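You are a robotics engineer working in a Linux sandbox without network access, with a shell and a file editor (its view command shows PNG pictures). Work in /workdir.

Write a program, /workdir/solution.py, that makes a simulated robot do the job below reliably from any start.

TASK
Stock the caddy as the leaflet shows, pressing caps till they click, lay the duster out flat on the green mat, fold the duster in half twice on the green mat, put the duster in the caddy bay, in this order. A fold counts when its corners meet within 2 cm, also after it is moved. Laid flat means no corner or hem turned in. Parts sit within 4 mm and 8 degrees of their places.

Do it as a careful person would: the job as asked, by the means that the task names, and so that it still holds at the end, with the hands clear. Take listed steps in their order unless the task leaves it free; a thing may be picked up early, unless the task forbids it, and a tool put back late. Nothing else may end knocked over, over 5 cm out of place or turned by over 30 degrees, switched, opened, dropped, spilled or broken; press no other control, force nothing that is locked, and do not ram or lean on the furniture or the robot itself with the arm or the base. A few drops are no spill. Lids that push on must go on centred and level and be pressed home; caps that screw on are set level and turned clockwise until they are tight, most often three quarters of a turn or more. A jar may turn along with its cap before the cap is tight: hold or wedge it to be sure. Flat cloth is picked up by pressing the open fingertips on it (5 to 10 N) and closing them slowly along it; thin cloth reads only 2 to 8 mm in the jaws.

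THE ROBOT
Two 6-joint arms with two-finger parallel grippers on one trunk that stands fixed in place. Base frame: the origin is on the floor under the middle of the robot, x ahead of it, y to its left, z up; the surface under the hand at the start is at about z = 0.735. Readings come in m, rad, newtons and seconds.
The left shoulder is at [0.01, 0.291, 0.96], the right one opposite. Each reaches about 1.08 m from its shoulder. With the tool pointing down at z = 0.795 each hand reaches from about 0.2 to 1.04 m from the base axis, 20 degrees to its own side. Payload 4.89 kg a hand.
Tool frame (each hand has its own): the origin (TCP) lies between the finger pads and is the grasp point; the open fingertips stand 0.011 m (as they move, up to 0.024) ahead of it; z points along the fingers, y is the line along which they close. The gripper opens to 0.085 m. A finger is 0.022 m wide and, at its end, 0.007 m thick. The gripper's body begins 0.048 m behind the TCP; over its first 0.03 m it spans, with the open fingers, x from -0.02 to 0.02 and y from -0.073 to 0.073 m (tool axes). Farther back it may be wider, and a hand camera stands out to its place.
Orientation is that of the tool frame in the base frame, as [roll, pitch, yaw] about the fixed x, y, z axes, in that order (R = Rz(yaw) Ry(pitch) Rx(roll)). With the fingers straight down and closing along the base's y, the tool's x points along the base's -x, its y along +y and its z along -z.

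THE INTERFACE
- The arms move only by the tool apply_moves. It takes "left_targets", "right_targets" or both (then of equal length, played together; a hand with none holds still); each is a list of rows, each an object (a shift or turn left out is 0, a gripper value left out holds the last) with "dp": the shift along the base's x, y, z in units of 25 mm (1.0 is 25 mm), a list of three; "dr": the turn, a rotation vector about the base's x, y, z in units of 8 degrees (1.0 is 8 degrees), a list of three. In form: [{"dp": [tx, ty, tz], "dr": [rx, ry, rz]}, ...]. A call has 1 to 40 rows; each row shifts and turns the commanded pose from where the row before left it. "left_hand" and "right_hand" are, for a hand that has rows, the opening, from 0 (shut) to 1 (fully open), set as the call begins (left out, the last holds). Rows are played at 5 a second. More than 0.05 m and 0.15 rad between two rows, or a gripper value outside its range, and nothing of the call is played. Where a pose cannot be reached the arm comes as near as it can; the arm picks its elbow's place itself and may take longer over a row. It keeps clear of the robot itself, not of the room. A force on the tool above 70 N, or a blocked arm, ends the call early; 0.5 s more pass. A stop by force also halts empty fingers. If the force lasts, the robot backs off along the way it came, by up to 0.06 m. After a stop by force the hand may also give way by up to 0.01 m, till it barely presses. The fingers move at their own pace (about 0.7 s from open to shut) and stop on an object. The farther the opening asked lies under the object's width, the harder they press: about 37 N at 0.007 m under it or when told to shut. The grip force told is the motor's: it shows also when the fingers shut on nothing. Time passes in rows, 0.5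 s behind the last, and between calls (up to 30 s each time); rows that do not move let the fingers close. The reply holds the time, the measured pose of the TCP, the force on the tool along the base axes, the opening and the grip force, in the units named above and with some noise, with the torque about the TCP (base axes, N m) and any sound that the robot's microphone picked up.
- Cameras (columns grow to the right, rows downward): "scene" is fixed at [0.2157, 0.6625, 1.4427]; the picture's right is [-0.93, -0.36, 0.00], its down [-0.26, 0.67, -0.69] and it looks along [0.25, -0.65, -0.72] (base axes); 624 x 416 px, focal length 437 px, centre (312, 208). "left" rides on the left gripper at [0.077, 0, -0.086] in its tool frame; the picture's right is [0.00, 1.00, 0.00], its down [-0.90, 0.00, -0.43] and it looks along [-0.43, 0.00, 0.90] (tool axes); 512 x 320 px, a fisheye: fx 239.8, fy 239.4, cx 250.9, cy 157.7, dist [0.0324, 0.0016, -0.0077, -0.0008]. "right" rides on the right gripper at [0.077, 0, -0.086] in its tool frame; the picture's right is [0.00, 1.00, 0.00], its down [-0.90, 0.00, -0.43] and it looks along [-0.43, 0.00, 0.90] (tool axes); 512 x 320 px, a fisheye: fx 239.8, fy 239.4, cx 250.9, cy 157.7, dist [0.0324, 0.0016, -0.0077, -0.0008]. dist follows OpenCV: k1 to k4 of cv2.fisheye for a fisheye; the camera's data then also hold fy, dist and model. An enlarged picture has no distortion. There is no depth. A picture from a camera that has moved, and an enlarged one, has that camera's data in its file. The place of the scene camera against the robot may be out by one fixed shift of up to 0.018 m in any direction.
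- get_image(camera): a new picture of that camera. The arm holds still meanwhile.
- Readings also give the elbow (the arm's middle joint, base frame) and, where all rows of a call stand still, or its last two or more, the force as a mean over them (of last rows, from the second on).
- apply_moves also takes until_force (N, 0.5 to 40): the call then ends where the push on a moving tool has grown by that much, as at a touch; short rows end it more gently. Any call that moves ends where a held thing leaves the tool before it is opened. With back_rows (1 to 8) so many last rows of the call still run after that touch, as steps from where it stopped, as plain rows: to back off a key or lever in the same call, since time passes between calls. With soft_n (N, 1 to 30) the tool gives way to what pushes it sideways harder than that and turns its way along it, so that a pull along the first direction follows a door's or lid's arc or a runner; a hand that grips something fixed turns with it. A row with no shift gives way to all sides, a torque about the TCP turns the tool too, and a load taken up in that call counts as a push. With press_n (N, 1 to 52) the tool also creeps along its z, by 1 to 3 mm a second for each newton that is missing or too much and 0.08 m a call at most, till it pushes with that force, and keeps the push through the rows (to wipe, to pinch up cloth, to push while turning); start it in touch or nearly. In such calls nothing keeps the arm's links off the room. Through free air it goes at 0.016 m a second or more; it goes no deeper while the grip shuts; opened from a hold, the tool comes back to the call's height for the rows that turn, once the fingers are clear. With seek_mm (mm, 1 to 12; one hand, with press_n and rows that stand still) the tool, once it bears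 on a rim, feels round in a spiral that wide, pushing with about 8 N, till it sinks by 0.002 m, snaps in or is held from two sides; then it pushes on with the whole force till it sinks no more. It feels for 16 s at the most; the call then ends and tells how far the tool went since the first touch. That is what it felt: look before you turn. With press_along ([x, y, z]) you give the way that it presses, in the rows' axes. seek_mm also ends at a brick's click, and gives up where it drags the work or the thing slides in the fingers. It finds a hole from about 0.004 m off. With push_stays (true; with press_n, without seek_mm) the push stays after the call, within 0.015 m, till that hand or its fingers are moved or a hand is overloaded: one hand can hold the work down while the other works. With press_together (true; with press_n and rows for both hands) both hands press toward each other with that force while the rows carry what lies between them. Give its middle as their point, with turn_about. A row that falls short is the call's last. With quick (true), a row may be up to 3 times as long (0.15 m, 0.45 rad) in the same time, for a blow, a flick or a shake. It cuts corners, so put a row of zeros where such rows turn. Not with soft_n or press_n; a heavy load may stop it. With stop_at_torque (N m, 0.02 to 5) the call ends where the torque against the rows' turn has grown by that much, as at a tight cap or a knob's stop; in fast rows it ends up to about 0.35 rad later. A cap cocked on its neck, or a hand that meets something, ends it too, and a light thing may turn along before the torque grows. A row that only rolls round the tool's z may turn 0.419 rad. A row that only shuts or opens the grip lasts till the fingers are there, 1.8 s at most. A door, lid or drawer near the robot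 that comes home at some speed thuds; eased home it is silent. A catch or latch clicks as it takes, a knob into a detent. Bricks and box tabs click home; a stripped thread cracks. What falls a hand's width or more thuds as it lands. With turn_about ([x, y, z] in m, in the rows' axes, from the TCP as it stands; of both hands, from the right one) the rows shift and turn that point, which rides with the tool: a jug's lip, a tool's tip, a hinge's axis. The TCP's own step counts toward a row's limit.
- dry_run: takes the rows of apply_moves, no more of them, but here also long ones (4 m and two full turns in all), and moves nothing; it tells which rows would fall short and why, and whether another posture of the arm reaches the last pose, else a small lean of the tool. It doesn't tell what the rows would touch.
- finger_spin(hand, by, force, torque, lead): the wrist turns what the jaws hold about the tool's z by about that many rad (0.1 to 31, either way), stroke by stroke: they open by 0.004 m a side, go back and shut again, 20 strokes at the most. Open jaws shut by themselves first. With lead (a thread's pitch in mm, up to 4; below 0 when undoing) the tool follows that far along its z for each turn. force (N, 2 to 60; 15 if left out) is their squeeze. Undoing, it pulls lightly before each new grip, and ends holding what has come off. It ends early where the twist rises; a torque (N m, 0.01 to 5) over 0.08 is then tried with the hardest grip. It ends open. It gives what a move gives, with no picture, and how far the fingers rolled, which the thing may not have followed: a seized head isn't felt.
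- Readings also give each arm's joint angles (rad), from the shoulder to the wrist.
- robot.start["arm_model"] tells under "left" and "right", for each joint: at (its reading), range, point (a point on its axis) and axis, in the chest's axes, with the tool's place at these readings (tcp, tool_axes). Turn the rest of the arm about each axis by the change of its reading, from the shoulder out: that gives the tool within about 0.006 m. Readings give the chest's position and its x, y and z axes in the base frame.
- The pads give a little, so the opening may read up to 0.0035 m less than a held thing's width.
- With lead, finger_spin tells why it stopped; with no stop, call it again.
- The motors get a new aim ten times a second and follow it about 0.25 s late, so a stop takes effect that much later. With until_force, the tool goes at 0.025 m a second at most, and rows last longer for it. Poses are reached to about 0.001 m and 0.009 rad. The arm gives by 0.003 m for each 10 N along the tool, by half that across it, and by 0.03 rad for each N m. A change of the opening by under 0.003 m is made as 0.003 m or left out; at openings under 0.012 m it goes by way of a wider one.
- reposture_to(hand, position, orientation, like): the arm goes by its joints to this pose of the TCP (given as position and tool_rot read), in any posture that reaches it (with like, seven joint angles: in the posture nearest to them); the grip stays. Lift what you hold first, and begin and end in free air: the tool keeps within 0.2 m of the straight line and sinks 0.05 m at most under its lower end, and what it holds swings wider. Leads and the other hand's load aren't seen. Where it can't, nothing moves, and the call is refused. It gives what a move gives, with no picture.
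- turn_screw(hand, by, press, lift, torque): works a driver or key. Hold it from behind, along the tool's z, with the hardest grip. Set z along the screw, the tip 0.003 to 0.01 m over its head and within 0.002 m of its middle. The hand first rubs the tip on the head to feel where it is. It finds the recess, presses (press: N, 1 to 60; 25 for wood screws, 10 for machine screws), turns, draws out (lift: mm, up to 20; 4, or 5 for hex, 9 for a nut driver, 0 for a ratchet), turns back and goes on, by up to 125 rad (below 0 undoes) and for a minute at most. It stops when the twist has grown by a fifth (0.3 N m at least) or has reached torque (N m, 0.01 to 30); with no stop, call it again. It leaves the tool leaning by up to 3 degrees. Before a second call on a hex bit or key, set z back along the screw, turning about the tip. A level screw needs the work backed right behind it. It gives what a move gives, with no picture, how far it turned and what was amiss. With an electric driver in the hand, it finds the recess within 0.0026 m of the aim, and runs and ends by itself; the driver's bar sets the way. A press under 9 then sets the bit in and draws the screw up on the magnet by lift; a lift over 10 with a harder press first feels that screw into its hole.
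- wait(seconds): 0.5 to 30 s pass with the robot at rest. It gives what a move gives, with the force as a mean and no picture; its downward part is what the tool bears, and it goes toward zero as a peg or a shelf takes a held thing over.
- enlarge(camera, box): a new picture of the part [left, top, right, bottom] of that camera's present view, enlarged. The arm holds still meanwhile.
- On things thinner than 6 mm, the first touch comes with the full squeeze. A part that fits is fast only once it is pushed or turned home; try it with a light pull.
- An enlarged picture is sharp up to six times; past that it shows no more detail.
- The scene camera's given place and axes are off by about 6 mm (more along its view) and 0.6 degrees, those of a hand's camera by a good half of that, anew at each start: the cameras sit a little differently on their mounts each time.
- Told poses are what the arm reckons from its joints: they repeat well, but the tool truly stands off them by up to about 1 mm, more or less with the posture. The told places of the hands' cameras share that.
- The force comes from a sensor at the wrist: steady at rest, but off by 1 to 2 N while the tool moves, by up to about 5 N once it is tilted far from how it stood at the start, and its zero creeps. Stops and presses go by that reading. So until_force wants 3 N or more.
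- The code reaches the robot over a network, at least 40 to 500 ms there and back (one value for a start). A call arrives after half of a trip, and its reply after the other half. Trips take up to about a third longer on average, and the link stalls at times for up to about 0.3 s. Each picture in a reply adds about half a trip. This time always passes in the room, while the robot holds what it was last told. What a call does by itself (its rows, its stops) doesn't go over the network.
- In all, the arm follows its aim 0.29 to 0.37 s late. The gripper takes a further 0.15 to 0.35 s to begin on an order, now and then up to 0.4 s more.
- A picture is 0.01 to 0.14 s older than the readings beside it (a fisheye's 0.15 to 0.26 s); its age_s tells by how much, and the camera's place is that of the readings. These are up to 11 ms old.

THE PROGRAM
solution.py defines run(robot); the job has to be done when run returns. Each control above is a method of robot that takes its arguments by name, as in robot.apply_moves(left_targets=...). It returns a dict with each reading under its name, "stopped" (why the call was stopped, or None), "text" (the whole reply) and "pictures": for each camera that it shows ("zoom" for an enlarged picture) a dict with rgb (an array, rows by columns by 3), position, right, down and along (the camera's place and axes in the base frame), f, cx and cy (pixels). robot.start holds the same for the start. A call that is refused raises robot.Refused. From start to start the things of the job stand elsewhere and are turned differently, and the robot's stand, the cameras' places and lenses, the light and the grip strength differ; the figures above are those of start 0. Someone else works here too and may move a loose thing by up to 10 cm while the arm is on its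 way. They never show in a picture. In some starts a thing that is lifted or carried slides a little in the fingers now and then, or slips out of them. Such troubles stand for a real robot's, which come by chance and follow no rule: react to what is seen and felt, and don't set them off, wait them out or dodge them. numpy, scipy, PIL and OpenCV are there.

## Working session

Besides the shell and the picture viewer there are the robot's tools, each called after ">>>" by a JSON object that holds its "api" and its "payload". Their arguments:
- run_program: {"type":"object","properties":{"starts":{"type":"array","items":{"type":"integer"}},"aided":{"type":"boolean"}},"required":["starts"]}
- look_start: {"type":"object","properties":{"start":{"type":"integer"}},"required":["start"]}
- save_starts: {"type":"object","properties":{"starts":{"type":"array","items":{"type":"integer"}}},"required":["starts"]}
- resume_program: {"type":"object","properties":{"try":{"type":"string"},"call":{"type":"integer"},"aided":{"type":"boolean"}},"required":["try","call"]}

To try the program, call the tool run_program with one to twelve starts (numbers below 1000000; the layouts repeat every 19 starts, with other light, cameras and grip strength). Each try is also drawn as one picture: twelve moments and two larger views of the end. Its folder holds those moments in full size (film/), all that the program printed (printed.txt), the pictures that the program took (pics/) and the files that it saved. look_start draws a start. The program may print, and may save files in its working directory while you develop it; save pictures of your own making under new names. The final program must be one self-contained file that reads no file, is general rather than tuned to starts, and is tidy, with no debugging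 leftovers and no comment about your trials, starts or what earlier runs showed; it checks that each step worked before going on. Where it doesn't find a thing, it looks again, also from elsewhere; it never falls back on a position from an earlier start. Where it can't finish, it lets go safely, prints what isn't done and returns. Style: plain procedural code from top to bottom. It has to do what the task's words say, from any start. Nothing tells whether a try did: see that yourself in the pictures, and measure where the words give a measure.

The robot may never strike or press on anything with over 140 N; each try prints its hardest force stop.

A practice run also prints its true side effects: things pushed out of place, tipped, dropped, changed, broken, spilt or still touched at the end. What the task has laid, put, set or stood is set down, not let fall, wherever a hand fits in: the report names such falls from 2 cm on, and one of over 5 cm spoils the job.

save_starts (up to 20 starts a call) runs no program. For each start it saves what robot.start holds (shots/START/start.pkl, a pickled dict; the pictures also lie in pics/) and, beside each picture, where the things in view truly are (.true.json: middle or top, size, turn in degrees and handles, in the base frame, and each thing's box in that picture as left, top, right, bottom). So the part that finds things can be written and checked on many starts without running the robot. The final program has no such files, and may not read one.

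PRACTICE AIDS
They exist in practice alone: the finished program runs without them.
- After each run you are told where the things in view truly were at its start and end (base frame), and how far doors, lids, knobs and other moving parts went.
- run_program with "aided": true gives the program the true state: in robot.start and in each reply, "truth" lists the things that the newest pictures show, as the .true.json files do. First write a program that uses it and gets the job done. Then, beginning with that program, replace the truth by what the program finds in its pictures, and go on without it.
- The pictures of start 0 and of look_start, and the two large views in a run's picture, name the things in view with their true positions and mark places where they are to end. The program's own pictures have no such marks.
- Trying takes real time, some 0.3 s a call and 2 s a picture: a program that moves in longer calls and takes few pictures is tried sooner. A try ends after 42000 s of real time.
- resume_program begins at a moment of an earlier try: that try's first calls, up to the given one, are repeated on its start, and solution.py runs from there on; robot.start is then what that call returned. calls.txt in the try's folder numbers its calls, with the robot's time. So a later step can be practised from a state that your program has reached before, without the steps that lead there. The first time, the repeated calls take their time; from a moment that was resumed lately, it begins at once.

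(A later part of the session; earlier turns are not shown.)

```bash
cd /workdir && cat src/p3_cloth.py
```

```text
# ---------------------------------------------------------------- seeing the mat and the duster

CLOTH = 0.296
MAT_TOP = 0.737
SCOOP_LEAN = 0.7


def mat_point(along, across, z=MAT_TOP):
    return at_height(bot["mat"]["centre"], z) + spin(bot["mat"]["yaw"]) @ [along, across, 0.0]


def locate_mat():
    for x, y in ((0.55, 0.22), (0.50, 0.05), (0.60, 0.40), (0.40, 0.22)):
        spot = np.array([x, y, MAT_TOP])
        for _ in range(2):
            colour, places = plan_view(look_from("left", spot, 0.55, field=1.15), spot, 0.36, MAT_TOP, 0.002)
            green = largest(ndimage.binary_opening(paint(colour, "mat"), iterations=3))
            log_picture("mat", colour * (1 - 0.5 * green[..., None]))
            if green.sum() < 5000:
                break
            centre, sides, angle = cv2.minAreaRect((places[green][:, :2] * 1000).astype(np.float32))
            spot = at_height(np.array(centre) / 1000, MAT_TOP)
            log("mat", spot.round(3), np.round(sides), round(angle, 1))
            if 385 < min(sides) and max(sides) < 440:
                handy = np.clip([0.52, 0.15, MAT_TOP], spot - [0.03, 0.018, 0.0], spot + [0.025, 0.0, 0.0])
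                bot["mat"] = {"middle": spot, "centre": handy, "yaw": wrap(np.radians(angle), np.pi / 2)}
                return
    raise RuntimeError("the green mat is not to be seen")


def duster_outline(view, centre):
    """The duster's outline on a level plane, anticlockwise with a point every millimetre."""
    colour, places = plan_view(view, centre, 0.30, centre[2] + 0.002)
    mask = ndimage.binary_fill_holes(largest(ndimage.binary_opening(paint(colour, "yellow"), iterations=2)))
    log_picture("plan", colour)
    if mask.sum() < 4000:
        return None
    cells = max(cv2.findContours(mask.astype(np.uint8), cv2.RETR_EXTERNAL, cv2.CHAIN_APPROX_NONE)[0], key=len)[:, 0]
    rim = ndimage.gaussian_filter1d(places[cells[:, 1], cells[:, 0], :2], 1.2, axis=0, mode="wrap")
    if area(rim) < 0:
        rim = rim[::-1]
    rim = np.vstack([rim, rim[:1]])
    run = np.concatenate([[0.0], np.cumsum(length(np.diff(rim, axis=0)))])
    marks = np.arange(0.0, run[-1], 0.001)
    return np.stack([np.interp(marks, run, rim[:, 0]), np.interp(marks, run, rim[:, 1])], -1)


def view_duster(spot, distance):
    """Look down on the duster, first at that spot and then all over the table; returns its outline."""
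    for lookout in [spot, *(mat_point(along, across) for across in (-0.33, 0.0, -0.6, 0.3) for along in (0.18, -0.12))]:
        for _ in range(3):
            hand = "left" if lookout[1] > mat_point(0.0, -0.2)[1] else "right"
            park(OTHER[hand])
            if gap(hand) < OPEN - 0.005:
                set_jaws({hand: OPEN})
            rim = duster_outline(look_from(hand, lookout, distance, field=0.95), lookout)
            log_truth("view", None)
            if rim is None:
                break
            middle = (rim.min(0) + rim.max(0)) / 2
            if np.abs(rim - lookout[:2]).max() < 0.38 * distance or length(middle - lookout[:2]) < 0.02:
                return rim
            lookout = at_height(middle, spot[2])
    raise RuntimeError("the duster is not to be found")


def cross(a, b):
    return a[..., 0] * b[..., 1] - a[..., 1] * b[..., 0]


def area(rim):
    return cross(rim, np.roll(rim, -1, axis=0)).sum() / 2


def rim_at(rim, mark):
    return rim[mark % len(rim)]


def stretch_of(rim, first, last):
    return rim_at(rim, np.arange(first, first + (last - first) % len(rim) + 1))


def bulge(points):
    return np.abs(cross(unit(points[-1] - points[0]), points - points[0])).max()


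def tip_at(rim, mark):
    """A tip of the outline: its point, its two arms, the angle between them and the way that halves it."""
    back, ahead = (unit(rim_at(rim, mark + 42 * sense) - rim_at(rim, mark + 6 * sense)) for sense in (-1, 1))
    angle = (bearing(back) - bearing(ahead)) % (2 * np.pi)
    return {"mark": mark, "point": rim[mark], "back": back, "ahead": ahead, "angle": angle,
            "inward": heading(bearing(ahead) + angle / 2)[:2]}


def tips_of(rim, arm=28):
    before, after = unit(rim - np.roll(rim, arm, axis=0)), unit(np.roll(rim, -arm, axis=0) - rim)
    turn = np.arctan2(cross(before, after), (before * after).sum(-1))
    marks = np.flatnonzero((turn > 0.7) & (turn == ndimage.maximum_filter1d(turn, 2 * arm, mode="wrap")))
    return [tip_at(rim, mark) for mark in marks]


def likely_edges(rim):
    """Pairs of tips that may be the two ends of one hem, the likeliest first."""
    found = []
    for first in tips_of(rim):
        for last in tips_of(rim):
            span, along = length(last["point"] - first["point"]), unit(last["point"] - first["point"])
            skews = np.arccos(np.clip([first["ahead"] @ along, -last["back"] @ along], -1, 1))
            oddness = np.abs(np.array([first["angle"], last["angle"]]) - np.pi / 2)
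            if 0.17 < span < 0.32 and ((skews < 0.6) & (oddness < 0.35)).any() and skews.max() < 0.9:
                found.append((skews.sum() + oddness.sum() + 15 * abs(span - CLOTH) + along @ [0.1, 0.4], first, last))
    found.sort(key=lambda entry: entry[0])
    log("edges", [(round(float(flaw), 2), a["point"].round(2).tolist(), b["point"].round(2).tolist()) for flaw, a, b in found])
    return [(first, last) for _, first, last in found if clear_of_caddy(first["point"]) and clear_of_caddy(last["point"])]


def four_corners(rim):
    """The marks of the outline's points nearest the corners of the rectangle round it, anticlockwise."""
    box = cv2.boxPoints(cv2.minAreaRect((rim * 1000).astype(np.float32))) / 1000.0
    if area(box) < 0:
        box = box[::-1]
    outward = unit(unit(box - np.roll(box, 1, axis=0)) + unit(box - np.roll(box, -1, axis=0)))
    return np.argmax(rim @ outward.T, axis=0)


def frame_of(rim):
    """Where the lines of the outline's four sides meet, anticlockwise."""
    marks = four_corners(rim)
    sides = [stretch_of(rim, a, b) for a, b in zip(marks, np.roll(marks, -1))]
    starts, ends = (np.array([side[k * len(side) // 6:(k + 2) * len(side) // 6 + 1].mean(0) for side in sides]) for k in (1, 3))
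    ways, last_ways = unit(ends - starts), np.roll(unit(ends - starts), 1, axis=0)
    return starts + ways * (cross(np.roll(starts, 1, axis=0) - starts, last_ways) / (cross(ways, last_ways) + 1e-9))[:, None]


def midline(rim, way):
    """Of the two lines that halve the duster, the one nearer that way: its start, its end and its direction."""
    frame = frame_of(rim)
    halves = np.array([at_height(point, MAT_TOP) for point in (frame + np.roll(frame, 1, axis=0)) / 2])
    ways = unit(halves - np.roll(halves, 2, axis=0))
    k = np.argmax(ways @ way)
    return halves[k - 2], halves[k], ways[k]


def folded(rim, folds):
    """Is this the outline of the duster with so many folds, its layers flush and no corner or hem turned in?"""
    frame = frame_of(rim)
    sides = np.sort(length(frame - np.roll(frame, 1, axis=0)))
    surplus = sides - CLOTH * np.repeat([0.5 if folds > 0 else 1.0, 0.5 if folds > 1 else 1.0], 2)
    lacks = length(rim[:, None] - frame).min(0)
    inside = np.array([cv2.pointPolygonTest(frame.astype(np.float32), point.tolist(), True) for point in rim[::4]])
    log("folded?", folds, "share", round(area(rim) / CLOTH ** 2, 2), *(((surplus * 1000).round(), (lacks * 1000).round(), round(inside.min() * 1000), round(inside.max() * 1000)) if abs(surplus).max() < 0.05 else ()))
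    most = 0.014 if folds else 0.0125 if in_a_row("smoothed") > 1 else 0.009
    return abs(surplus).max() < 0.016 and lacks.max() < most and abs(inside).max() < 0.012


def on_mat(rim):
    return (np.abs((rim - bot["mat"]["middle"][:2]) @ spin(bot["mat"]["yaw"])[:2, :2]) < [0.212, 0.202]).all()


def on_caddy(points):
    """Level points in the caddy's own axes."""
    return (points[..., :2] - bot["caddy"]["place"][:2]) @ bot["caddy"]["axes"][:2, :2]


def clear_of_caddy(spot):
    """Is there room for a pinch at the spot, off the bay's walls and away from the parts?"""
    own = on_caddy(spot)
    return abs(np.abs(own).max() - 0.099) > 0.045 and length(SOCKETS[:, :2] - own).min() > 0.125


# ---------------------------------------------------------------- pinching and laying

def holds_cloth(hand):
    return 0.0006 < gap(hand) < 0.02


def way_down(goals):
    """Stops that lead from above to these poses; None if they are out of reach or leave no room between the arms."""
    closer = {hand: raised(shifted(goal, [0.0, -0.008 * SIDE[hand], 0.0]), 0.758 - 0.01 * SIDE[hand]) for hand, goal in goals.items()}
    stops = within_reach({hand: raised(goal, 0.90) for hand, goal in goals.items()}, goals, closer, level_pads=True)
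    return stops and stops[:2]


def pinch(goals, opening=0.04, slack=0.0):
    """Press the open fingertips on the cloth at these poses, close them along it by steps, and shut them clear of the table.

    Two hands first slide toward each other by the slack, so that they don't pull the cloth from one another."""
    hands = sorted(goals, reverse=True)
    stops = way_down(goals)
    if not stops:
        return False
    move(*stops, jaws={h: opening for h in hands})
    for hand in hands:
        feel({hand: raised(here(hand), 0.752)}, 3)
    stay(hands, 2, press_n=5)
    if slack:
        apart = unit(at_height(goals["left"] - goals["right"], 0.0))
        play(route([{h: shifted(here(h), -SIDE[h] * slack * apart) for h in hands}], step=0.005), press_n=5)
    for width in np.linspace(opening, 0.01, 5)[1:]:
        stay(hands, 1, {h: width for h in hands}, press_n=5)
    move({h: shifted(here(h), 0.004 * UP) for h in hands})
    set_jaws({h: 0.0 for h in hands})
    log("pinched", hands, [gap(h) for h in hands], [float(round(here(h)[2], 4)) for h in hands])
    return all(holds_cloth(h) and gap(h) > 0.00175 for h in hands)


def scoop(hand, edge, inward, layers, push, liked=0.0):
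    """Take all layers by their edge: one pad pushes against it on the mat and lifts it, and the other closes on it."""
    wide, floor = 0.055 if layers < 4 else 0.07, 0.0
    slant = (0.0004 + 0.002 * layers) / wide
    yaw = grip_across(edge, inward, liked)[3]

    def pad_at(reach, height, lean, opening=wide):
        where = pose([0.0, 0.0, 0.0], yaw, lean, bearing(inward))
        across = np.sin(lean) * UP + np.cos(lean) * inward
        ahead = (0.024 - 0.013 * (opening / OPEN) ** 2.7) * tool_axes(where)[:, 2]
        middle = edge + reach * inward + (floor + height) * UP + opening / 2 * across
        return {hand: carried(where, ahead, middle, across * np.sign(inward[1]) * tilt * (lean - slant))}

    for tilt in (0.0, 0.25, 0.5, -0.25, 0.75):
        approach = pad_at(-0.015, 0.15, slant), pad_at(-0.015, 0.012, slant)
        if reachable(*approach, *(pad_at(push + 0.006, 0.013, SCOOP_LEAN, opening) for opening in (wide, 0.0))):
            break
    else:
        return False
    move(*approach, jaws={hand: wide})
    for _ in range(3):
        feel(pad_at(-0.015, -0.006, slant), 3)
        if here(hand)[2] < pad_at(0.0, 0.004, slant)[hand][2]:
            break
    else:
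        return False
    floor = here(hand)[2] - pad_at(0.0, 0.0, slant)[hand][2]
    play(route([pad_at(push, 0.0, slant)], step=0.004), press_n=3)
    play(route([pad_at(push + 0.003, 0.006, slant), pad_at(push + 0.005, 0.011, SCOOP_LEAN / 2),
                pad_at(push + 0.006, 0.013, SCOOP_LEAN)], step=0.003, turn=0.09))
    for opening in np.linspace(wide, 0.0, 5)[1:]:
        play(route([pad_at(push + 0.006, 0.013, SCOOP_LEAN, opening)]), {hand: opening})
    stay([hand], 2)
    log("scooped", hand, layers, tilt, round(floor, 4), gap(hand))
    return 0.0018 < gap(hand) < 0.0025 * layers


def let_go(*hands):
    """Open those of the hands that are down at the cloth and draw them off it, back along the fingers and then up."""
    hands = [hand for hand in hands if here(hand)[2] < 0.85 or holds_cloth(hand)]
    if hands:
        set_jaws({hand: max(0.016, 3.5 * gap(hand)) for hand in hands})
        away = {hand: shifted(here(hand), [*(-0.055 * here(hand)[4:]), 0.015]) for hand in hands}
        play(route([away, {hand: shifted(away[hand], 0.04 * UP) for hand in hands}], step=0.012))
        play(route([{hand: raised(here(hand), max(0.90, here(hand)[2])) for hand in hands}], step=0.025), {hand: 0.06 for hand in hands})


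def set_down():
    """Lower the duster onto the mat if a hand still holds it up, and let go."""
    high = [hand for hand in SIDE if holds_cloth(hand) and fingertips(here(hand))[2] > MAT_TOP + 0.04]
    if len(high) == 1 and not holds_cloth(OTHER[high[0]]):
        park(OTHER[high[0]])
    if high:
        middle = np.mean([fingertips(here(hand)) for hand in high], axis=0)
        goals = mat_point(-0.08, 0.0, min(middle[2], MAT_TOP + 0.25)), mat_point(0.07, 0.0, MAT_TOP + 0.03)
        carry(*({hand: shifted(here(hand), goal - middle) for hand in high} for goal in goals), step=0.02)
    let_go(*SIDE)


def grip_across(spot, way, liked, z=0.772):
    """The pose for a pinch at the spot, with the fingers closing along that way and a yaw near the liked one."""
    return pose(at_height(spot, z), liked + wrap(bearing(way) + np.pi / 2 - liked, np.pi))


def stretch():
    """Draw the hands apart until the cloth between them is just taut; returns the span between the fingertips."""
    left, right = here("left"), here("right")
    way = unit(left[:3] - right[:3])
    feel({"left": shifted(left, way * (0.45 - length(left[:3] - right[:3])))}, 4)
    span = length(fingertips(here("left")) - fingertips(here("right"))) - 0.006
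    log("span", round(span, 3), force("left"), force("right"), gap("left"), gap("right"))
    return span


def pair_poses(along, height, span, yaws, tip=0.42):
    """Both hands side by side over the mat, leaning in toward each other and, by tip, back."""
    return {hand: on_tips(mat_point(along, side * span / 2, MAT_TOP + height), yaws[hand],
                          spin(bot["mat"]["yaw"]) @ [-tip, -side * 0.42, 0.0]) for hand, side in SIDE.items()}


def carry(*stops, **pace):
    """Move what the hands hold through the goals; False if they are out of reach or it slips."""
    stops = within_reach(*stops)
    return bool(stops) and move(*stops, **pace)


def lay_out(hanging, lying):
    """Both hands hold the duster: lift it, pull it taut and draw it out over the mat from near to far, with those yaws."""
    apart = length(fingertips(here("left")) - fingertips(here("right")))
    if not carry({h: shifted(here(h), 0.05 * UP) for h in SIDE}, pair_poses(-0.10, 0.33, apart - 0.01, hanging, 0.2),
                 step=0.03, ease=0.5):
        return False
    span = stretch()
    log_truth("stretched", "left")
    return (holds_cloth("left") and holds_cloth("right") and carry(pair_poses(-0.22, 0.30, span, hanging), step=0.025, ease=1.0)
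            and not stay(list(SIDE), 3)
            and carry(pair_poses(-0.12, 0.225, span, hanging), pair_poses(0.075, 0.045, span, lying),
                      pair_poses(0.125, 0.016, span, lying), step=0.02))


def trail_way(hand):
    return heading(bot["mat"]["yaw"] - 1.21 * SIDE[hand])


def handy_yaw(hand, yaw):
    """The yaw, kept to those at which the hand works freely over the mat."""
    middle = easy_yaw(hand, bot["mat"]["centre"]) - 0.3 * SIDE[hand]
    return np.clip(yaw, middle - 1.0, middle + 1.0)


def trail_out(hand, *course):
    """Hang the duster over the mat and lower it, so that its lowest tip trails; each stop is a run, a height and a lean."""
    park(OTHER[hand])
    start, way = here(hand), trail_way(hand)
    yaw = handy_yaw(hand, start[3])
    for back in (-0.07,) if hand == "left" else (0.0, 0.05, 0.10):
        top, *lower = (on_tips(mat_point(0.0, 0.0, MAT_TOP + height) + max(run - back, -0.28) * way, yaw, lean * way)
                       for run, height, lean in course)
        risen = pose(at_height(0.7 * start + 0.3 * top, top[2] + 0.06), yaw, 0.5, bearing(top[:3] - shoulder(hand)))
        stops = within_reach(*({hand: where} for where in (raised(start, max(start[2], 0.89)), risen, top, *lower)))
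        if stops:
            return move(*stops[:3], step=0.035, ease=0.8) and not stay([hand], 3) and move(*stops[3:], step=0.02)
    return False


def view_held(holder):
    """The outline of the duster as the free hand sees it, and how far it trails from the holder."""
    spot = mat_point(0.0, 0.03 * SIDE[holder])
    set_jaws({OTHER[holder]: OPEN})
    rim = duster_outline(look_from(OTHER[holder], spot, 0.47, 0.9 * SIDE[holder], 0.3, field=1.0), spot)
    log_truth("held", None)
    if rim is None:
        return None, 0.0
    return rim, ((rim - fingertips(here(holder))[:2]) @ trail_way(holder)[:2]).max()


def trail(holder):
    """Trail the duster from high up, and from lower if it proves to hang short; returns its outline, or None."""
    for course, least in ((((0.12, 0.385, 0.7), (-0.15, 0.255, 0.5), (-0.24, 0.17, 0.4)), 0.17),
                          (((0.12, 0.29, 0.6), (-0.16, 0.14, 0.5), (-0.25, 0.04, 0.5)), 0.0)):
        if not trail_out(holder, *course):
            break
        rim, run = view_held(holder)
        log("trails", holder, round(run, 3))
        if run > least:
            return rim
    return None


def take_tip(hand, rim, way, margins, thickest=0.02):
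    """Pinch the duster as far out that way as a margin inside its outline allows; if that is no good, go on to the next margin."""
    grid = np.stack(np.meshgrid(*(np.arange(low, high, 0.005) for low, high in zip(rim.min(0), rim.max(0)))), -1).reshape(-1, 2)
    grid = grid[(length(grid - fingertips(here(OTHER[hand]))[:2]) > 0.13) & (length(grid - shoulder(hand)[:2]) < 0.92)]
    depths = np.array([cv2.pointPolygonTest(rim[::3].astype(np.float32), point.tolist(), True) for point in grid])
    spots = [max(filter(clear_of_caddy, grid[depths > margin]), key=lambda spot: spot @ way[:2], default=None) for margin in margins]
    spots = [spot for spot in spots if spot is not None]
    for k, spot in enumerate(spots):
        grip = grip_across(spot, spin(k * np.pi / 2) @ way, easy_yaw(hand, spot) - 0.4 * SIDE[hand], 0.80)
        log("take", hand, k, spot.round(3))
        if pinch({hand: grip}, 0.046) and (gap(hand) < thickest or k == len(spots) - 1):
            return True
        let_go(hand)
    return False


def open_up(rim, tries):
    """Open the duster hand over hand: the newest grip stays, the other hand takes the tip that trails, and both lay it out."""
    holder = "right" if length(rim - shoulder("right")[:2]).min() < 0.86 else "left"
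    park(OTHER[holder])
    if not take_tip(holder, rim, heading(1.2 + 2.4 * tries), (0.026, 0.036, 0.018)):
        return
    laid = False
    for _ in range(6):
        free = OTHER[holder]
        rim = view_held(holder)[0] if laid else trail(holder)
        log("HELD", holder, laid, rim is not None and round(area(rim) / CLOTH ** 2, 2))
        if rim is None or laid and area(rim) > 0.62 * CLOTH ** 2:
            return
        if not (take_tip(free, rim, heading(bot["mat"]["yaw"] + 2.95 * SIDE[free]), (0.038, 0.058), 0.0032) if laid
                else take_tip(free, rim, trail_way(holder), (0.021, 0.032, 0.014))):
            return
        turn = wrap(bot["mat"]["yaw"] + np.pi / 2 - bearing(here("left") - here("right")))
        yaws = {hand: handy_yaw(hand, here(hand)[3] + turn * (hand == free)) for hand in SIDE}
        laid = lay_out(yaws, yaws)
        holding = [hand for hand in (free, holder) if holds_cloth(hand)]
        if len(holding) != 1 and not (laid and holding):
            return
        holder = holding[0]
        let_go(OTHER[holder])


def lay_by_edge(first, last):
    """Pinch the duster at both ends of a hem and lay it out; False if the hands can't get at them."""
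    along = unit(last["point"] - first["point"])
    turns_over = along @ heading(1.4)[:2] < 0
    tips = dict(zip(SIDE, (first, last) if turns_over else (last, first)))
    facing = bearing(tips["left"]["point"] - tips["right"]["point"]) - np.pi / 2
    turn = wrap(bot["mat"]["yaw"] - facing)
    twists = (np.pi / 4, np.pi / 2) if turns_over else (-np.pi / 4, 0.0)
    grips = {hand: wrist_spared(hand, grip_across(tip["point"] + 0.02 * tip["inward"], tip["inward"],
                                                  facing - SIDE[hand] * (np.pi / 2 + twists[0])),
                                turn + SIDE[hand] * max(twists, key=abs)) for hand, tip in tips.items()}
    if length(grips["left"][:2] - grips["right"][:2]) < 0.17 or not way_down(grips):
        return False
    log("edge lay", "flip" if turns_over else "same", [round(grips[h][3], 1) for h in SIDE])
    if pinch(grips, 0.046):
        lay_out(*({hand: here(hand)[3] + turn + SIDE[hand] * twist for hand in SIDE} for twist in twists))
    return True


def touch_down(hand, grip, opening):
    """Set the open fingertips on the cloth; False if the place is out of reach."""
    stops = within_reach({hand: raised(grip, 0.88)}, {hand: grip}, level_pads=True)
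    if stops:
        move(*stops, jaws={hand: opening})
        feel({hand: raised(here(hand), 0.752)}, 3)
    return bool(stops)


def draw_out(hand, tip, out, lack):
    """One fingertip pins the cloth while the other, pressing on the corner's tip, opens and draws it out."""
    inset = 0.024 + 0.005 * (in_a_row("smoothed") % 2)
    if touch_down(hand, grip_across(tip - inset * out, out, -SIDE[hand] * 0.6, 0.785), 0.036):
        stay([hand], 2, press_n=5)
        start = here(hand)
        for run in np.linspace(0.0, lack + 0.002, 2 + int(lack / 0.007))[1:]:
            play({hand: [raised(shifted(start, run / 2 * out), here(hand)[2])]}, {hand: 0.036 + run}, press_n=5)
        move({hand: raised(here(hand), 0.79)}, step=0.008)
        move({hand: raised(here(hand), 0.88)})


def wipe_out(hand, tip, out, lack):
    """Stroke a corner that lies turned in outward, with a pad just clear of the flat cloth."""
    behind = max(0.027, lack + 0.006)
    if touch_down(hand, grip_across(tip - (behind - 0.03) * out, out, -SIDE[hand] * 0.6, 0.785), 0.06):
        low = shifted(here(hand), 0.0065 * UP)
        end = shifted(low, (behind + lack + 0.003) * out)
        play(route([{hand: low}, {hand: end}, {hand: raised(end, 0.79)}], step=0.008))
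        play(route([{hand: raised(end, 0.88)}]))


def smooth_corners(rim):
    """Where the duster lies square but for its corners, smooth those; False if it doesn't, or if that has stopped helping."""
    frame = frame_of(rim)
    outs = unit(frame - frame.mean(0))
    lacks = (frame * outs).sum(1) - (rim @ outs.T).max(0)
    if (np.abs(length(frame - np.roll(frame, 1, axis=0)) - CLOTH).max() > 0.016 or not 0.006 < lacks.max() < 0.05
            or in_a_row("smoothed") > 1 and lacks.sum() > bot["lack"] - 0.003):
        return False
    bot["lack"] = lacks.sum()
    fronts = [rim[rim @ out > (rim @ out).max() - 0.004] for out in outs]
    blunt = [lack > 0.023 or lack > 0.011 and np.ptp(cross(out, front)) > 0.025 for out, lack, front in zip(outs, lacks, fronts)]
    for k in sorted(np.flatnonzero(lacks > 0.005), key=lambda k: (blunt[k], outs[k, 1])):
        hand = "left" if outs[k, 1] > 0 else "right"
        log("corner", hand, round(lacks[k], 3), "wipe" if blunt[k] else "draw")
        park(OTHER[hand])
        tip = at_height(fronts[k].mean(0) + 0.0017 * outs[k], MAT_TOP)
        if blunt[k]:
            wipe_out(hand, tip, at_height(outs[k], 0.0), lacks[k])
            break
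        draw_out(hand, tip, at_height(outs[k], 0.0), lacks[k])
    return True


def in_a_row(name):
    """How many of the latest steps with the duster went by that name."""
    return next((k for k, past in enumerate(reversed(bot["lays"])) if past != name), len(bot["lays"]))


def spread(rim):
    """Take one step toward a duster that lies flat, the finest that its state allows; returns that step's name."""
    share = area(rim) / CLOTH ** 2
    if share > 0.85 and on_mat(rim) and smooth_corners(rim):
        return "smoothed"
    if share > (0.6 if in_a_row("laid") < 4 else 0.8) and any(lay_by_edge(*edge) for edge in likely_edges(rim)):
        return "laid"
    open_up(rim, bot["lays"].count("opened"))
    return "opened"
```

```bash
cd /workdir && cat src/p1_base.py && cat src/p5_run.py src/dev_head.py src/m_two.py src/m_loop.py
```

```text
"""Stock the cleaning caddy, spread the duster, fold it twice and put it in the caddy bay.

A hand's pose is six numbers: the TCP (x, y, z), the yaw of the tool, and its lean, a level
vector that points where the fingers point and is as long as their angle from straight down.
"""
import cv2
import numpy as np
from scipy import ndimage
from scipy.optimize import least_squares
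from scipy.spatial import ConvexHull
from scipy.spatial.transform import Rotation

TABLE = 0.735
OPEN = 0.085
CLEAR = 0.93
UP = np.array([0.0, 0.0, 1.0])
SIDE = {"left": 1, "right": -1}
OTHER = {"left": "right", "right": "left"}
DOWN = np.diag([-1.0, 1.0, -1.0])
LENS = np.array([0.077, 0.0, -0.086])
LENS_AXES = np.array([[0.0, -0.903, -0.43], [1.0, 0.0, 0.0], [0.0, -0.43, 0.903]])

# Hue from and to, in degrees, and the least and most saturation.
PAINTS = {"red": (345, 17, 0.45, 2), "orange": (17, 30, 0.62, 2), "brown": (25, 41, 0.42, 0.75),
          "yellow": (38, 64, 0.55, 2), "green": (78, 122, 0.40, 2), "mat": (112, 160, 0.17, 0.45),
          "teal": (160, 198, 0.25, 2), "blue": (198, 240, 0.20, 2)}

bot = {}


# ---------------------------------------------------------------- geometry

def heading(angle):
    return np.array([np.cos(angle), np.sin(angle), 0.0])


def bearing(vector):
    return np.arctan2(vector[1], vector[0])


def spin(angle):
    return Rotation.from_rotvec([0.0, 0.0, angle]).as_matrix()


def wrap(angle, period=2 * np.pi):
    return (angle + period / 2) % period - period / 2


def length(vector):
    return np.linalg.norm(vector, axis=-1)


def unit(vector):
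    return vector / (length(vector)[..., None] + 1e-12)


def at_height(point, z):
    return np.array([point[0], point[1], z])


def pose(point, yaw=0.0, lean=0.0, toward=None):
    """The fingers lean toward the bearing given, or else away from the hand's camera."""
    way = heading(yaw if toward is None else toward)
    return np.array([*point, yaw, lean * way[0], lean * way[1]])


def shifted(start, shift):
    return start + np.array([*shift, 0.0, 0.0, 0.0])


def raised(where, z):
    return np.array([where[0], where[1], z, *where[3:]])


def tool_axes(where):
    return Rotation.from_rotvec([where[5], -where[4], 0.0]).as_matrix() @ spin(where[3]) @ DOWN


def pose_from(point, axes, near):
    """The pose with these tool axes, its yaw counted so as to lie near the one given."""
    lean = unit(axes[:2, 2]) * np.arccos(np.clip(-axes[2, 2], -1, 1))
    twist = Rotation.from_rotvec([lean[1], -lean[0], 0.0]).as_matrix().T @ axes @ DOWN
    return np.array([*point, near + wrap(bearing(twist[:, 0]) - near), *lean])


def carried(where, point, goal, turn):
    """The pose at which a point that rides with the tool is at the goal, after a turn by that rotation vector."""
    turning = Rotation.from_rotvec(turn).as_matrix()
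    return pose_from(goal + turning @ (where[:3] - point), turning @ tool_axes(where), where[3] + turn[2])


def fingertips(where):
    return where[:3] + 0.024 * tool_axes(where)[:, 2]


def on_tips(point, yaw, lean):
    """The pose at which the shut fingertips are at the point."""
    where = np.array([0.0, 0.0, 0.0, yaw, lean[0], lean[1]])
    return shifted(where, point - fingertips(where))


# ---------------------------------------------------------------- readings and moves

def here(hand):
    now = bot["now"]
    axes = Rotation.from_euler("xyz", now[hand + "_tool_rot"]).as_matrix()
    joints = now[hand + "_joint angles"]
    return pose_from(now[hand + "_position"], axes, SIDE[hand] * (joints[6] - joints[0]))


def gap(hand):
    return bot["now"][hand + "_gripper_width"]


def force(hand):
    return np.array(bot["now"][hand + "_force"])


def easy_yaw(hand, point):
    """The yaw at which the wrist stands in the middle of its range."""
    reach = point[:2] - shoulder(hand)[:2]
    return bearing(reach) + SIDE[hand] * np.arcsin(min(1.0, 0.13 / length(reach)))


def wrist_spared(hand, where, turn):
    """The grip, or the same one with the hand half a turn round if its wrist would come to its end during the turn."""
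    off = where[3] + turn / 2 - easy_yaw(hand, where)
    if abs(off) + abs(turn) / 2 < 2.5 or abs(off) < np.pi / 2:
        return where
    return np.array([*where[:3], where[3] - np.pi * np.sign(off), *where[4:]])


def rows_through(start, path):
    rows = []
    for before, after in zip([start, *path], path):
        turn = Rotation.from_matrix(tool_axes(after) @ tool_axes(before).T).as_rotvec()
        rows.append({"dp": ((after[:3] - before[:3]) / 0.025).tolist(),
                     "dr": (turn / np.radians(8)).tolist()})
    return rows


def play(paths, jaws=None, **options):
    """Run the hands through lists of poses; returns why they were stopped, or None."""
    rows = {hand: rows_through(here(hand), path) for hand, path in paths.items()}
    for hand, opening in (jaws or {}).items():
        options[hand + "_hand"] = float(np.clip(opening / OPEN, 0, 1))
    count = len(next(iter(rows.values())))
    calls = -(-count // 40)
    for k in range(calls):
        part = slice(k * count // calls, (k + 1) * count // calls)
        targets = {hand + "_targets": rows[hand][part] for hand in rows}
        bot["now"] = bot["robot"].apply_moves(**targets, **options)
        bot["clicks"] += sum(line.startswith("heard") and ("snap" in line or "click" in line)
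                             for line in bot["now"]["text"].splitlines())
        stopped = bot["now"]["stopped"]
        if stopped and ("passed its limit" in stopped or "blocked" in stopped):
            raise RuntimeError("an arm ran into something")
        if stopped:
            return stopped
    return None


def line(starts, goals, step=0.045, turn=0.13, ease=0.0):
    """Straight paths of equal length; ease, up to 1, softens their start and end."""
    need = max(max(length(goals[h][:3] - starts[h][:3]) / step,
                   (abs(goals[h][3] - starts[h][3]) + length(goals[h][4:] - starts[h][4:])) / turn)
               for h in goals)
    count = max(1, int(np.ceil(need * (1 + ease))))
    share = np.arange(1, count + 1) / count
    share = share - ease * np.sin(2 * np.pi * share) / (2 * np.pi)
    return {h: [starts[h] + s * (goals[h] - starts[h]) for s in share] for h in goals}


def route(stops, **pace):
    """One path through several sets of goals."""
    starts = {hand: here(hand) for hand in stops[0]}
    paths = {hand: [] for hand in starts}
    for goals in stops:
        for hand, part in line(starts, goals, **pace).items():
            paths[hand] += part
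        starts = goals
    return paths


def move(*stops, jaws=None, **pace):
    """Go through the goals; False if something left the fingers on the way."""
    if play(route(stops, **pace), jaws):
        return False
    for _ in range(2):
        if max(length(here(hand)[:3] - goal[:3]) for hand, goal in stops[-1].items()) < 0.015:
            return True
        play(route(stops[-1:], step=0.02))
    raise RuntimeError("a hand can't get to where it is needed")


def short_hands(*stops):
    paths = route(stops, step=0.25, turn=0.6)
    targets = {hand + "_targets": rows_through(here(hand), paths[hand]) for hand in paths}
    text = bot["robot"].dry_run(**targets)["text"]
    if "every row is in reach" in text:
        return []
    return [hand for hand in paths if hand + " hand would" in text] or list(paths)


def reachable(*stops):
    return not short_hands(*stops)


def shoulder(hand):
    return np.array([0.06, 0.42 * SIDE[hand], 0.96])


def eased(hand, where, level_pads):
    """The pose leaning a little more, so that a far wrist comes nearer and one at the body moves off."""
    wrist = where[:3] - 0.26 * tool_axes(where)[:, 2]
    change = np.zeros(3)
    if length(wrist - shoulder(hand)) > 0.80:
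        change = unit(at_height(wrist - shoulder(hand), 0.0))
    elif wrist[0] < 0.36:
        change = heading(np.pi)
    if level_pads:
        change = heading(where[3]) * np.sign(change @ heading(where[3]))
    return on_tips(fingertips(where), where[3], where[4:] + 0.1 * change[:2])


def within_reach(*stops, level_pads=False):
    """The goals, with the hands leaning as they must to get there; None if no lean will do."""
    for _ in range(5 if level_pads else 9):
        short = short_hands(*stops)
        if not short:
            return stops
        stops = [{hand: eased(hand, where, level_pads) if hand in short else where for hand, where in goals.items()}
                 for goals in stops]
    return None


def stay(hands, rows=2, jaws=None, **options):
    return play({hand: [here(hand)] * rows for hand in hands}, jaws, **options)


def set_jaws(jaws):
    stay(list(jaws), 2, jaws)


def feel(goals, newtons, step=0.005):
    """Creep toward the goals; True if something was met on the way."""
    return play(route([goals], step=step), until_force=newtons) is not None


def parked(hand):
    return pose([0.46, 0.50 * SIDE[hand] + 0.08, 1.10])


def park(*hands):
    """Rise clear of everything on the table, then go aside."""
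    hands = [hand for hand in hands if length(here(hand) - parked(hand)) > 0.03]
    if hands:
        move({hand: raised(here(hand), max(0.95, here(hand)[2])) for hand in hands}, {hand: parked(hand) for hand in hands})


# ---------------------------------------------------------------- cameras

def corrected(view, mount):
    """The view with its camera shifted and turned by mount, in the tool's axes."""
    told = np.array([view["right"], view["down"], view["along"]]).T
    return dict(view, origin=view["position"] + view["tool"] @ mount[:3],
                axes=Rotation.from_rotvec(view["tool"] @ mount[3:]).as_matrix() @ told)


def project(view, points):
    x, y, z = np.moveaxis((points - view["origin"]) @ view["axes"], -1, 0)
    if view.get("model") != "fisheye":
        z = np.maximum(z, 1e-4)
        return np.stack([view["cx"] + view["f"] * x / z, view["cy"] + view["f"] * y / z], -1)
    off = np.hypot(x, y) + 1e-12
    angle = np.arctan2(off, z)
    scale = angle * np.polyval([*view["dist"][::-1], 1.0], angle ** 2) / off
    return np.stack([view["cx"] + view["f"] * x * scale, view["cy"] + view["fy"] * y * scale], -1)


def look(hand, point, size):
    """An enlarged picture of a field of that size round the point."""
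    where = here(hand)
    axes = tool_axes(where)
    lens = dict(bot["lens"][hand], origin=where[:3] + axes @ LENS, axes=axes @ LENS_AXES)
    half = min(158.0, lens["f"] * np.arctan(size / 2 / length(point - lens["origin"])))
    u, v = np.clip(project(lens, point), half, np.array([512, 320]) - half)
    box = [float(edge) for edge in (u - half, v - half, u + half, v + half)]
    picture = bot["robot"].enlarge(camera=hand, box=box)["pictures"]["zoom"]
    view = dict(picture, tool=axes, size=size, colour=picture["rgb"].astype(np.float32) * bot["balance"][hand])
    log_view(view)
    return corrected(view, bot["mount"][hand])


def viewpoint(point, distance, yaw=0.0, slant=0.0, toward=None):
    """The pose from which the camera sees the point clear of the fingers, at that slant from above."""
    where = pose([0.0, 0.0, 0.0], yaw, slant, toward)
    where[4:] -= 0.15 * heading(yaw)[:2]
    where[:3] = point - tool_axes(where) @ (LENS + distance * np.array([-np.sin(0.15), 0.0, np.cos(0.15)]))
    return where


def go_and_face(hand, point, distance, yaw=0.0, slant=0.0, toward=None):
    """Rise, and go to that viewpoint or one like it that is in reach."""
    risen = raised(here(hand), max(CLEAR, here(hand)[2]))
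    goals = [viewpoint(point, distance, yaw + turn, slant * share, toward)
             for share in (1.0, 0.6) for turn in (0.0, 0.7, -0.7, 1.4, -1.4)]
    goals += [viewpoint(point, distance, yaw, slant + more) for more in (0.3, 0.6)]
    goal = next((goal for goal in goals if reachable({hand: risen}, {hand: goal})), None)
    if goal is not None:
        move({hand: risen}, {hand: goal})
        stay([hand], 1)


def look_from(hand, point, distance, yaw=0.0, slant=0.0, toward=None, field=0.74):
    """A picture from that viewpoint; field is its size as a share of the distance."""
    go_and_face(hand, point, distance, yaw, slant, toward)
    return look(hand, point, field * distance)


def sample(image, pixels):
    pixels = pixels.astype(np.float32)
    return cv2.remap(image, pixels[..., 0], pixels[..., 1], cv2.INTER_LINEAR)


def plan_view(view, centre, half, z, cell=0.001):
    """The picture laid out on a level plane: its colours, and the place of each cell."""
    steps = np.arange(half, -half, -cell)
    x, y = np.meshgrid(centre[0] + steps, centre[1] + steps, indexing="ij")
    places = np.stack([x, y, np.full_like(x, z)], -1)
    return sample(view["colour"], project(view, places)), places


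def tint(colour):
    """Hue in degrees, saturation from 0 to 1, and brightness."""
    soft = cv2.GaussianBlur(colour, (3, 3), 0)
    return np.moveaxis(cv2.cvtColor(soft, cv2.COLOR_RGB2HSV), -1, 0)


def paint(colour, name):
    hue, saturation, brightness = tint(colour)
    if name == "black":
        return brightness < 0.3 * np.percentile(brightness, 90)
    hue_from, hue_to, least, most = PAINTS[name]
    return ((hue - hue_from) % 360 < (hue_to - hue_from) % 360) & (least < saturation) & (saturation < most) & (brightness > 20)


def largest(mask):
    labels, count = ndimage.label(mask)
    if count == 0:
        return mask
    return labels == 1 + np.argmax(np.bincount(labels.ravel())[1:])


def on_level(view, pixel, z):
    """Where the line of sight through a pixel meets that height."""
    ray = view["axes"] @ [pixel[0] - view["cx"], pixel[1] - view["cy"], view["f"]]
    return view["origin"] + ray * (z - view["origin"][2]) / min(ray[2], -1e-6)
# ---------------------------------------------------------------- the job

def give_up():
    """Set down whatever the hands hold and take them away."""
    try:
        if holds_part():
            over = pose(mat_point(-0.05, -0.02, CLEAR))
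            move({"right": raised(here("right"), CLEAR)}, {"right": over})
            feel({"right": raised(over, TABLE + 0.02)}, 4)
            release(gap("right"))
        elif len(bot["stocked"]) == len(PARTS):
            set_down()
        park("left", "right")
    except (RuntimeError, bot["robot"].Refused) as trouble:
        print("the hands are not clear:", trouble)


def do_job(to_do):
    park("left", "right")
    calibrate("left")
    locate_mat()
    park("left")
    calibrate("right")
    stock_caddy()
    to_do[:1], home = [], bot["caddy"]
    to_do.append("put the caddy back")
    clear_mat()
    pack_duster()
    to_do.pop(0)
    put_caddy_back(home)
    to_do.pop(0)
    park("left", "right")


def run(robot):
    bot.update(robot=robot, now=robot.start, lens=robot.start["pictures"], survey=[], lays=[], stocked=[], clicks=0,
               mount={hand: np.zeros(6) for hand in SIDE}, balance={hand: np.ones(3, np.float32) for hand in SIDE})
    to_do = ["stock the caddy", "lay the duster flat, fold it twice and put it in the bay"]
    try:
        do_job(to_do)
    except (RuntimeError, robot.Refused) as trouble:
        print("not done:", "; ".join(to_do), "-", trouble)
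        give_up()
import os, time, pickle, traceback
_log = open("log.txt", "a"); _t0 = time.time(); _n = [0]
def log(*a): print(f"[{bot['now']['t']:.0f} w{time.time()-_t0:.0f} c{_n[0]}]", *a, file=_log, flush=True)
def log_picture(name, colour): cv2.imwrite(f"{name}_{_n[0]:03d}.png", np.clip(colour, 0, 255).astype(np.uint8)[..., ::-1])
TAG = [""]
def log_view(view):
    d = {k: v for k, v in view.items() if k not in ("rgb", "colour")}
    d["png"] = cv2.imencode(".png", view["rgb"])[1]; d["tag"] = TAG[0]; d["truth"] = dict(TRUTH); d["now"] = {k: v for k, v in bot["now"].items() if k.startswith(("left_", "right_"))}
    d["mount"] = dict(bot["mount"]); d["balance"] = dict(bot["balance"])
    os.makedirs("views", exist_ok=True); pickle.dump(d, open(f"views/{_n[0]:03d}.pkl", "wb"))
TRUTH = {}
def log_truth(tag, hand):
    if not TRUTH: return
    if hand: bot["robot"].get_image(camera="scene")
    d = TRUTH.get("duster")
    if d:
        k = np.array(d["own_corners"])
        log(" T", tag, d["lies_open"], d["top_z"], np.round((k - (here(hand)[:3] if hand else 0)) * 1000).astype(int).tolist())
TN = {'bottle':'cleaner bottle','tube':'swab tube','brush':'dusting brush','blower':'air blower'}
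def log_error(name, item):
    t = TRUTH.get(TN.get(name, name))
    if t: log(" T err", ((middle_of(item) - t["centre"]) * 1000).round(1), t["tilt"])
def log_caddy(name):
    t = TRUTH.get("caddy bay")
    if t: log(" T caddy", ((bot["caddy"]["place"] - t["top"]) * 1000).round(1)[:2], np.degrees(wrap(bearing(bot["caddy"]["axes"][:, 0]) - np.radians(t["yaw"] + 90))).round(1))
def log_held(name, held):
    t = TRUTH.get(TN.get(name, name))
    if t: log(" T held", ((np.array(t["centre"]) - middle_of(held)) @ tool_axes(here("right")) * 1000).round(1), t["tilt"])
def log_placed(name):
    if not TRUTH: return
    bot["robot"].get_image(camera="right"); t = TRUTH.get(TN.get(name, name))
    log(" T placed", name, ((np.array(t["centre"]) - socket_point(name)) @ bot["caddy"]["axes"] * 1000).round(1), t["tilt"])
def startno(): return int(os.getcwd().split("start")[-1].split("_")[0])
class Spy:
    def __init__(s, r):
        s.r = r; s.start = r.start; s.Refused = r.Refused; s.seen(r.start)
    def seen(s, got):
        for t in got.get("truth") or []: TRUTH[t["name"]] = t
    def __getattr__(s, name):
        def call(**k):
            got = getattr(s.r, name)(**k); _n[0] += 1; s.seen(got)
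            if got.get("stopped") and "as was asked" not in got["stopped"]: log("STOP", got["stopped"][:260])
            if name == "dry_run":
                if "every row" not in got["text"]: log("DRY", got["text"][:140])
            elif name not in ("enlarge", "get_image"):
                for l in got["text"].split("\n"):
                    if not l.startswith(("t:", "left_", "right_", "chest", "stopped", "left joints allow", "right joints allow", "stops so far")): log("TXT", l[:220])
            return got
        return call
def dev_begin(robot):
    robot = Spy(robot)
    lens = {h: robot.start["pictures"].get(h) or robot.get_image(camera=h)["pictures"][h] for h in SIDE}
    bot.update(robot=robot, now=robot.start if "left_position" in robot.start else robot.r.wait(seconds=0.5), lens=lens,
               survey=[], lays=[], clicks=0, stocked=[], mount={h: np.zeros(6) for h in SIDE}, balance={h: np.ones(3, np.float32) for h in SIDE})
    return robot
def log_stop(attempt):
    if attempt >= bot.get("most", 99): raise RuntimeError("enough")
PEEK = [False]
def log_peek(hand, size=0.12):
    if PEEK[0]: log_picture("peek", np.rot90(look(hand, fingertips(here(hand)), size)["rgb"], 2))
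def log_caddy_state():
    if not TRUTH: return
    bot["robot"].get_image(camera="right"); t = TRUTH["cleaning caddy"]
    log(" T caddy", t["centre"], t["yaw"], t.get("tilt"), gap("right"), force("right"), bot["now"]["right_wrist_torque"])
STEPS = [0]
def log_stage(stage, tries):
    STEPS[0] += 1; log("STAGE", stage, tries)
    if STEPS[0] > bot.get("most", 99) or stage == 0 and time.time() - _t0 > 60 * bot.get("minutes", 999): raise KeyError("enough")
LEV = {}
def log_lever(hands, zero):
    out = []
    for h in hands:
        w = np.array([*bot["now"][h + "_force"], *bot["now"][h + "_wrist_torque"]])
        if zero: LEV[h] = w
        else:
            w = w - LEV[h]; ax = tool_axes(here(h)); out.append((h[0], round(w[2], 1), round(1000 * (w[3:] @ ax[:, 0]) / max(w[2], 1)), round(1000 * (here(h)[2] - 0.7594), 1), round(length(here(h)[4:]), 1)))
    if out: log("lever", out)
def log_sides(rim, stage):
    if stage and "open" in bot and folded(rim, min(stage, 2)):
        corner_height(rim)
        if stage < 3:
            park("right"); mid = rim.mean(0)
            for c in frame_of(rim):
                if (c - mid) @ bot["open"][:2] > 0.04:
                    v = look_from("left", at_height(c + 0.1 * (mid - c), 0.745), 0.42, -1.57, 0.9, field=0.28); log_picture("side", v["rgb"])
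X = {"take": (0.044, 0.014), "put": (0.034, 0.036), "in": 0.0}
def run(robot):
    try:
        if robot.start.get("t", 1) > 0:
            robot = setup(robot); PEEK[0] = False; set_down()
            rim = view_duster(mat_point(0.0, -0.03), 0.55); spread_log("before"); folded(rim, 1)
            fold_again(rim, 0); set_down()
            rim = view_duster(mat_point(0.04, -0.03, MAT_TOP + 0.008), 0.55); spread_log("after"); folded(rim, 2)
            return
            drag_into_bay(rim, 0); set_down()
            rim = view_duster(at_height(bot["caddy"]["place"], MAT_TOP + 0.012), 0.42); spread_log("bay"); folded(rim, 2)
        else:
            robot = dev_begin(robot); bot["minutes"] = 62
            park("left", "right"); calibrate("left"); locate_mat(); park("left"); calibrate("right"); clear_mat()
            pack_duster(); log("DONE"); spread_log()
    except KeyError as e:
        log("ENOUGH", repr(e))
    except Exception:
        log("FAILED", traceback.format_exc()[-600:])
def run(robot):
    robot = dev_begin(robot); bot["minutes"] = 115; home = None
    try:
        park("left", "right"); calibrate("left"); locate_mat(); park("left"); calibrate("right")
        stock_caddy(); home = bot["caddy"]; clear_mat()
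        while True:
            pack_duster(); log("DONE"); spread_log()
    except KeyError as e:
        log("ENOUGH", repr(e))
    except Exception:
        log("FAILED", traceback.format_exc()[-600:])
    if home: park("left"); put_caddy_back(home); log("HOME", (bot["caddy"]["place"] - home["place"]).round(3)); park("left", "right")
```

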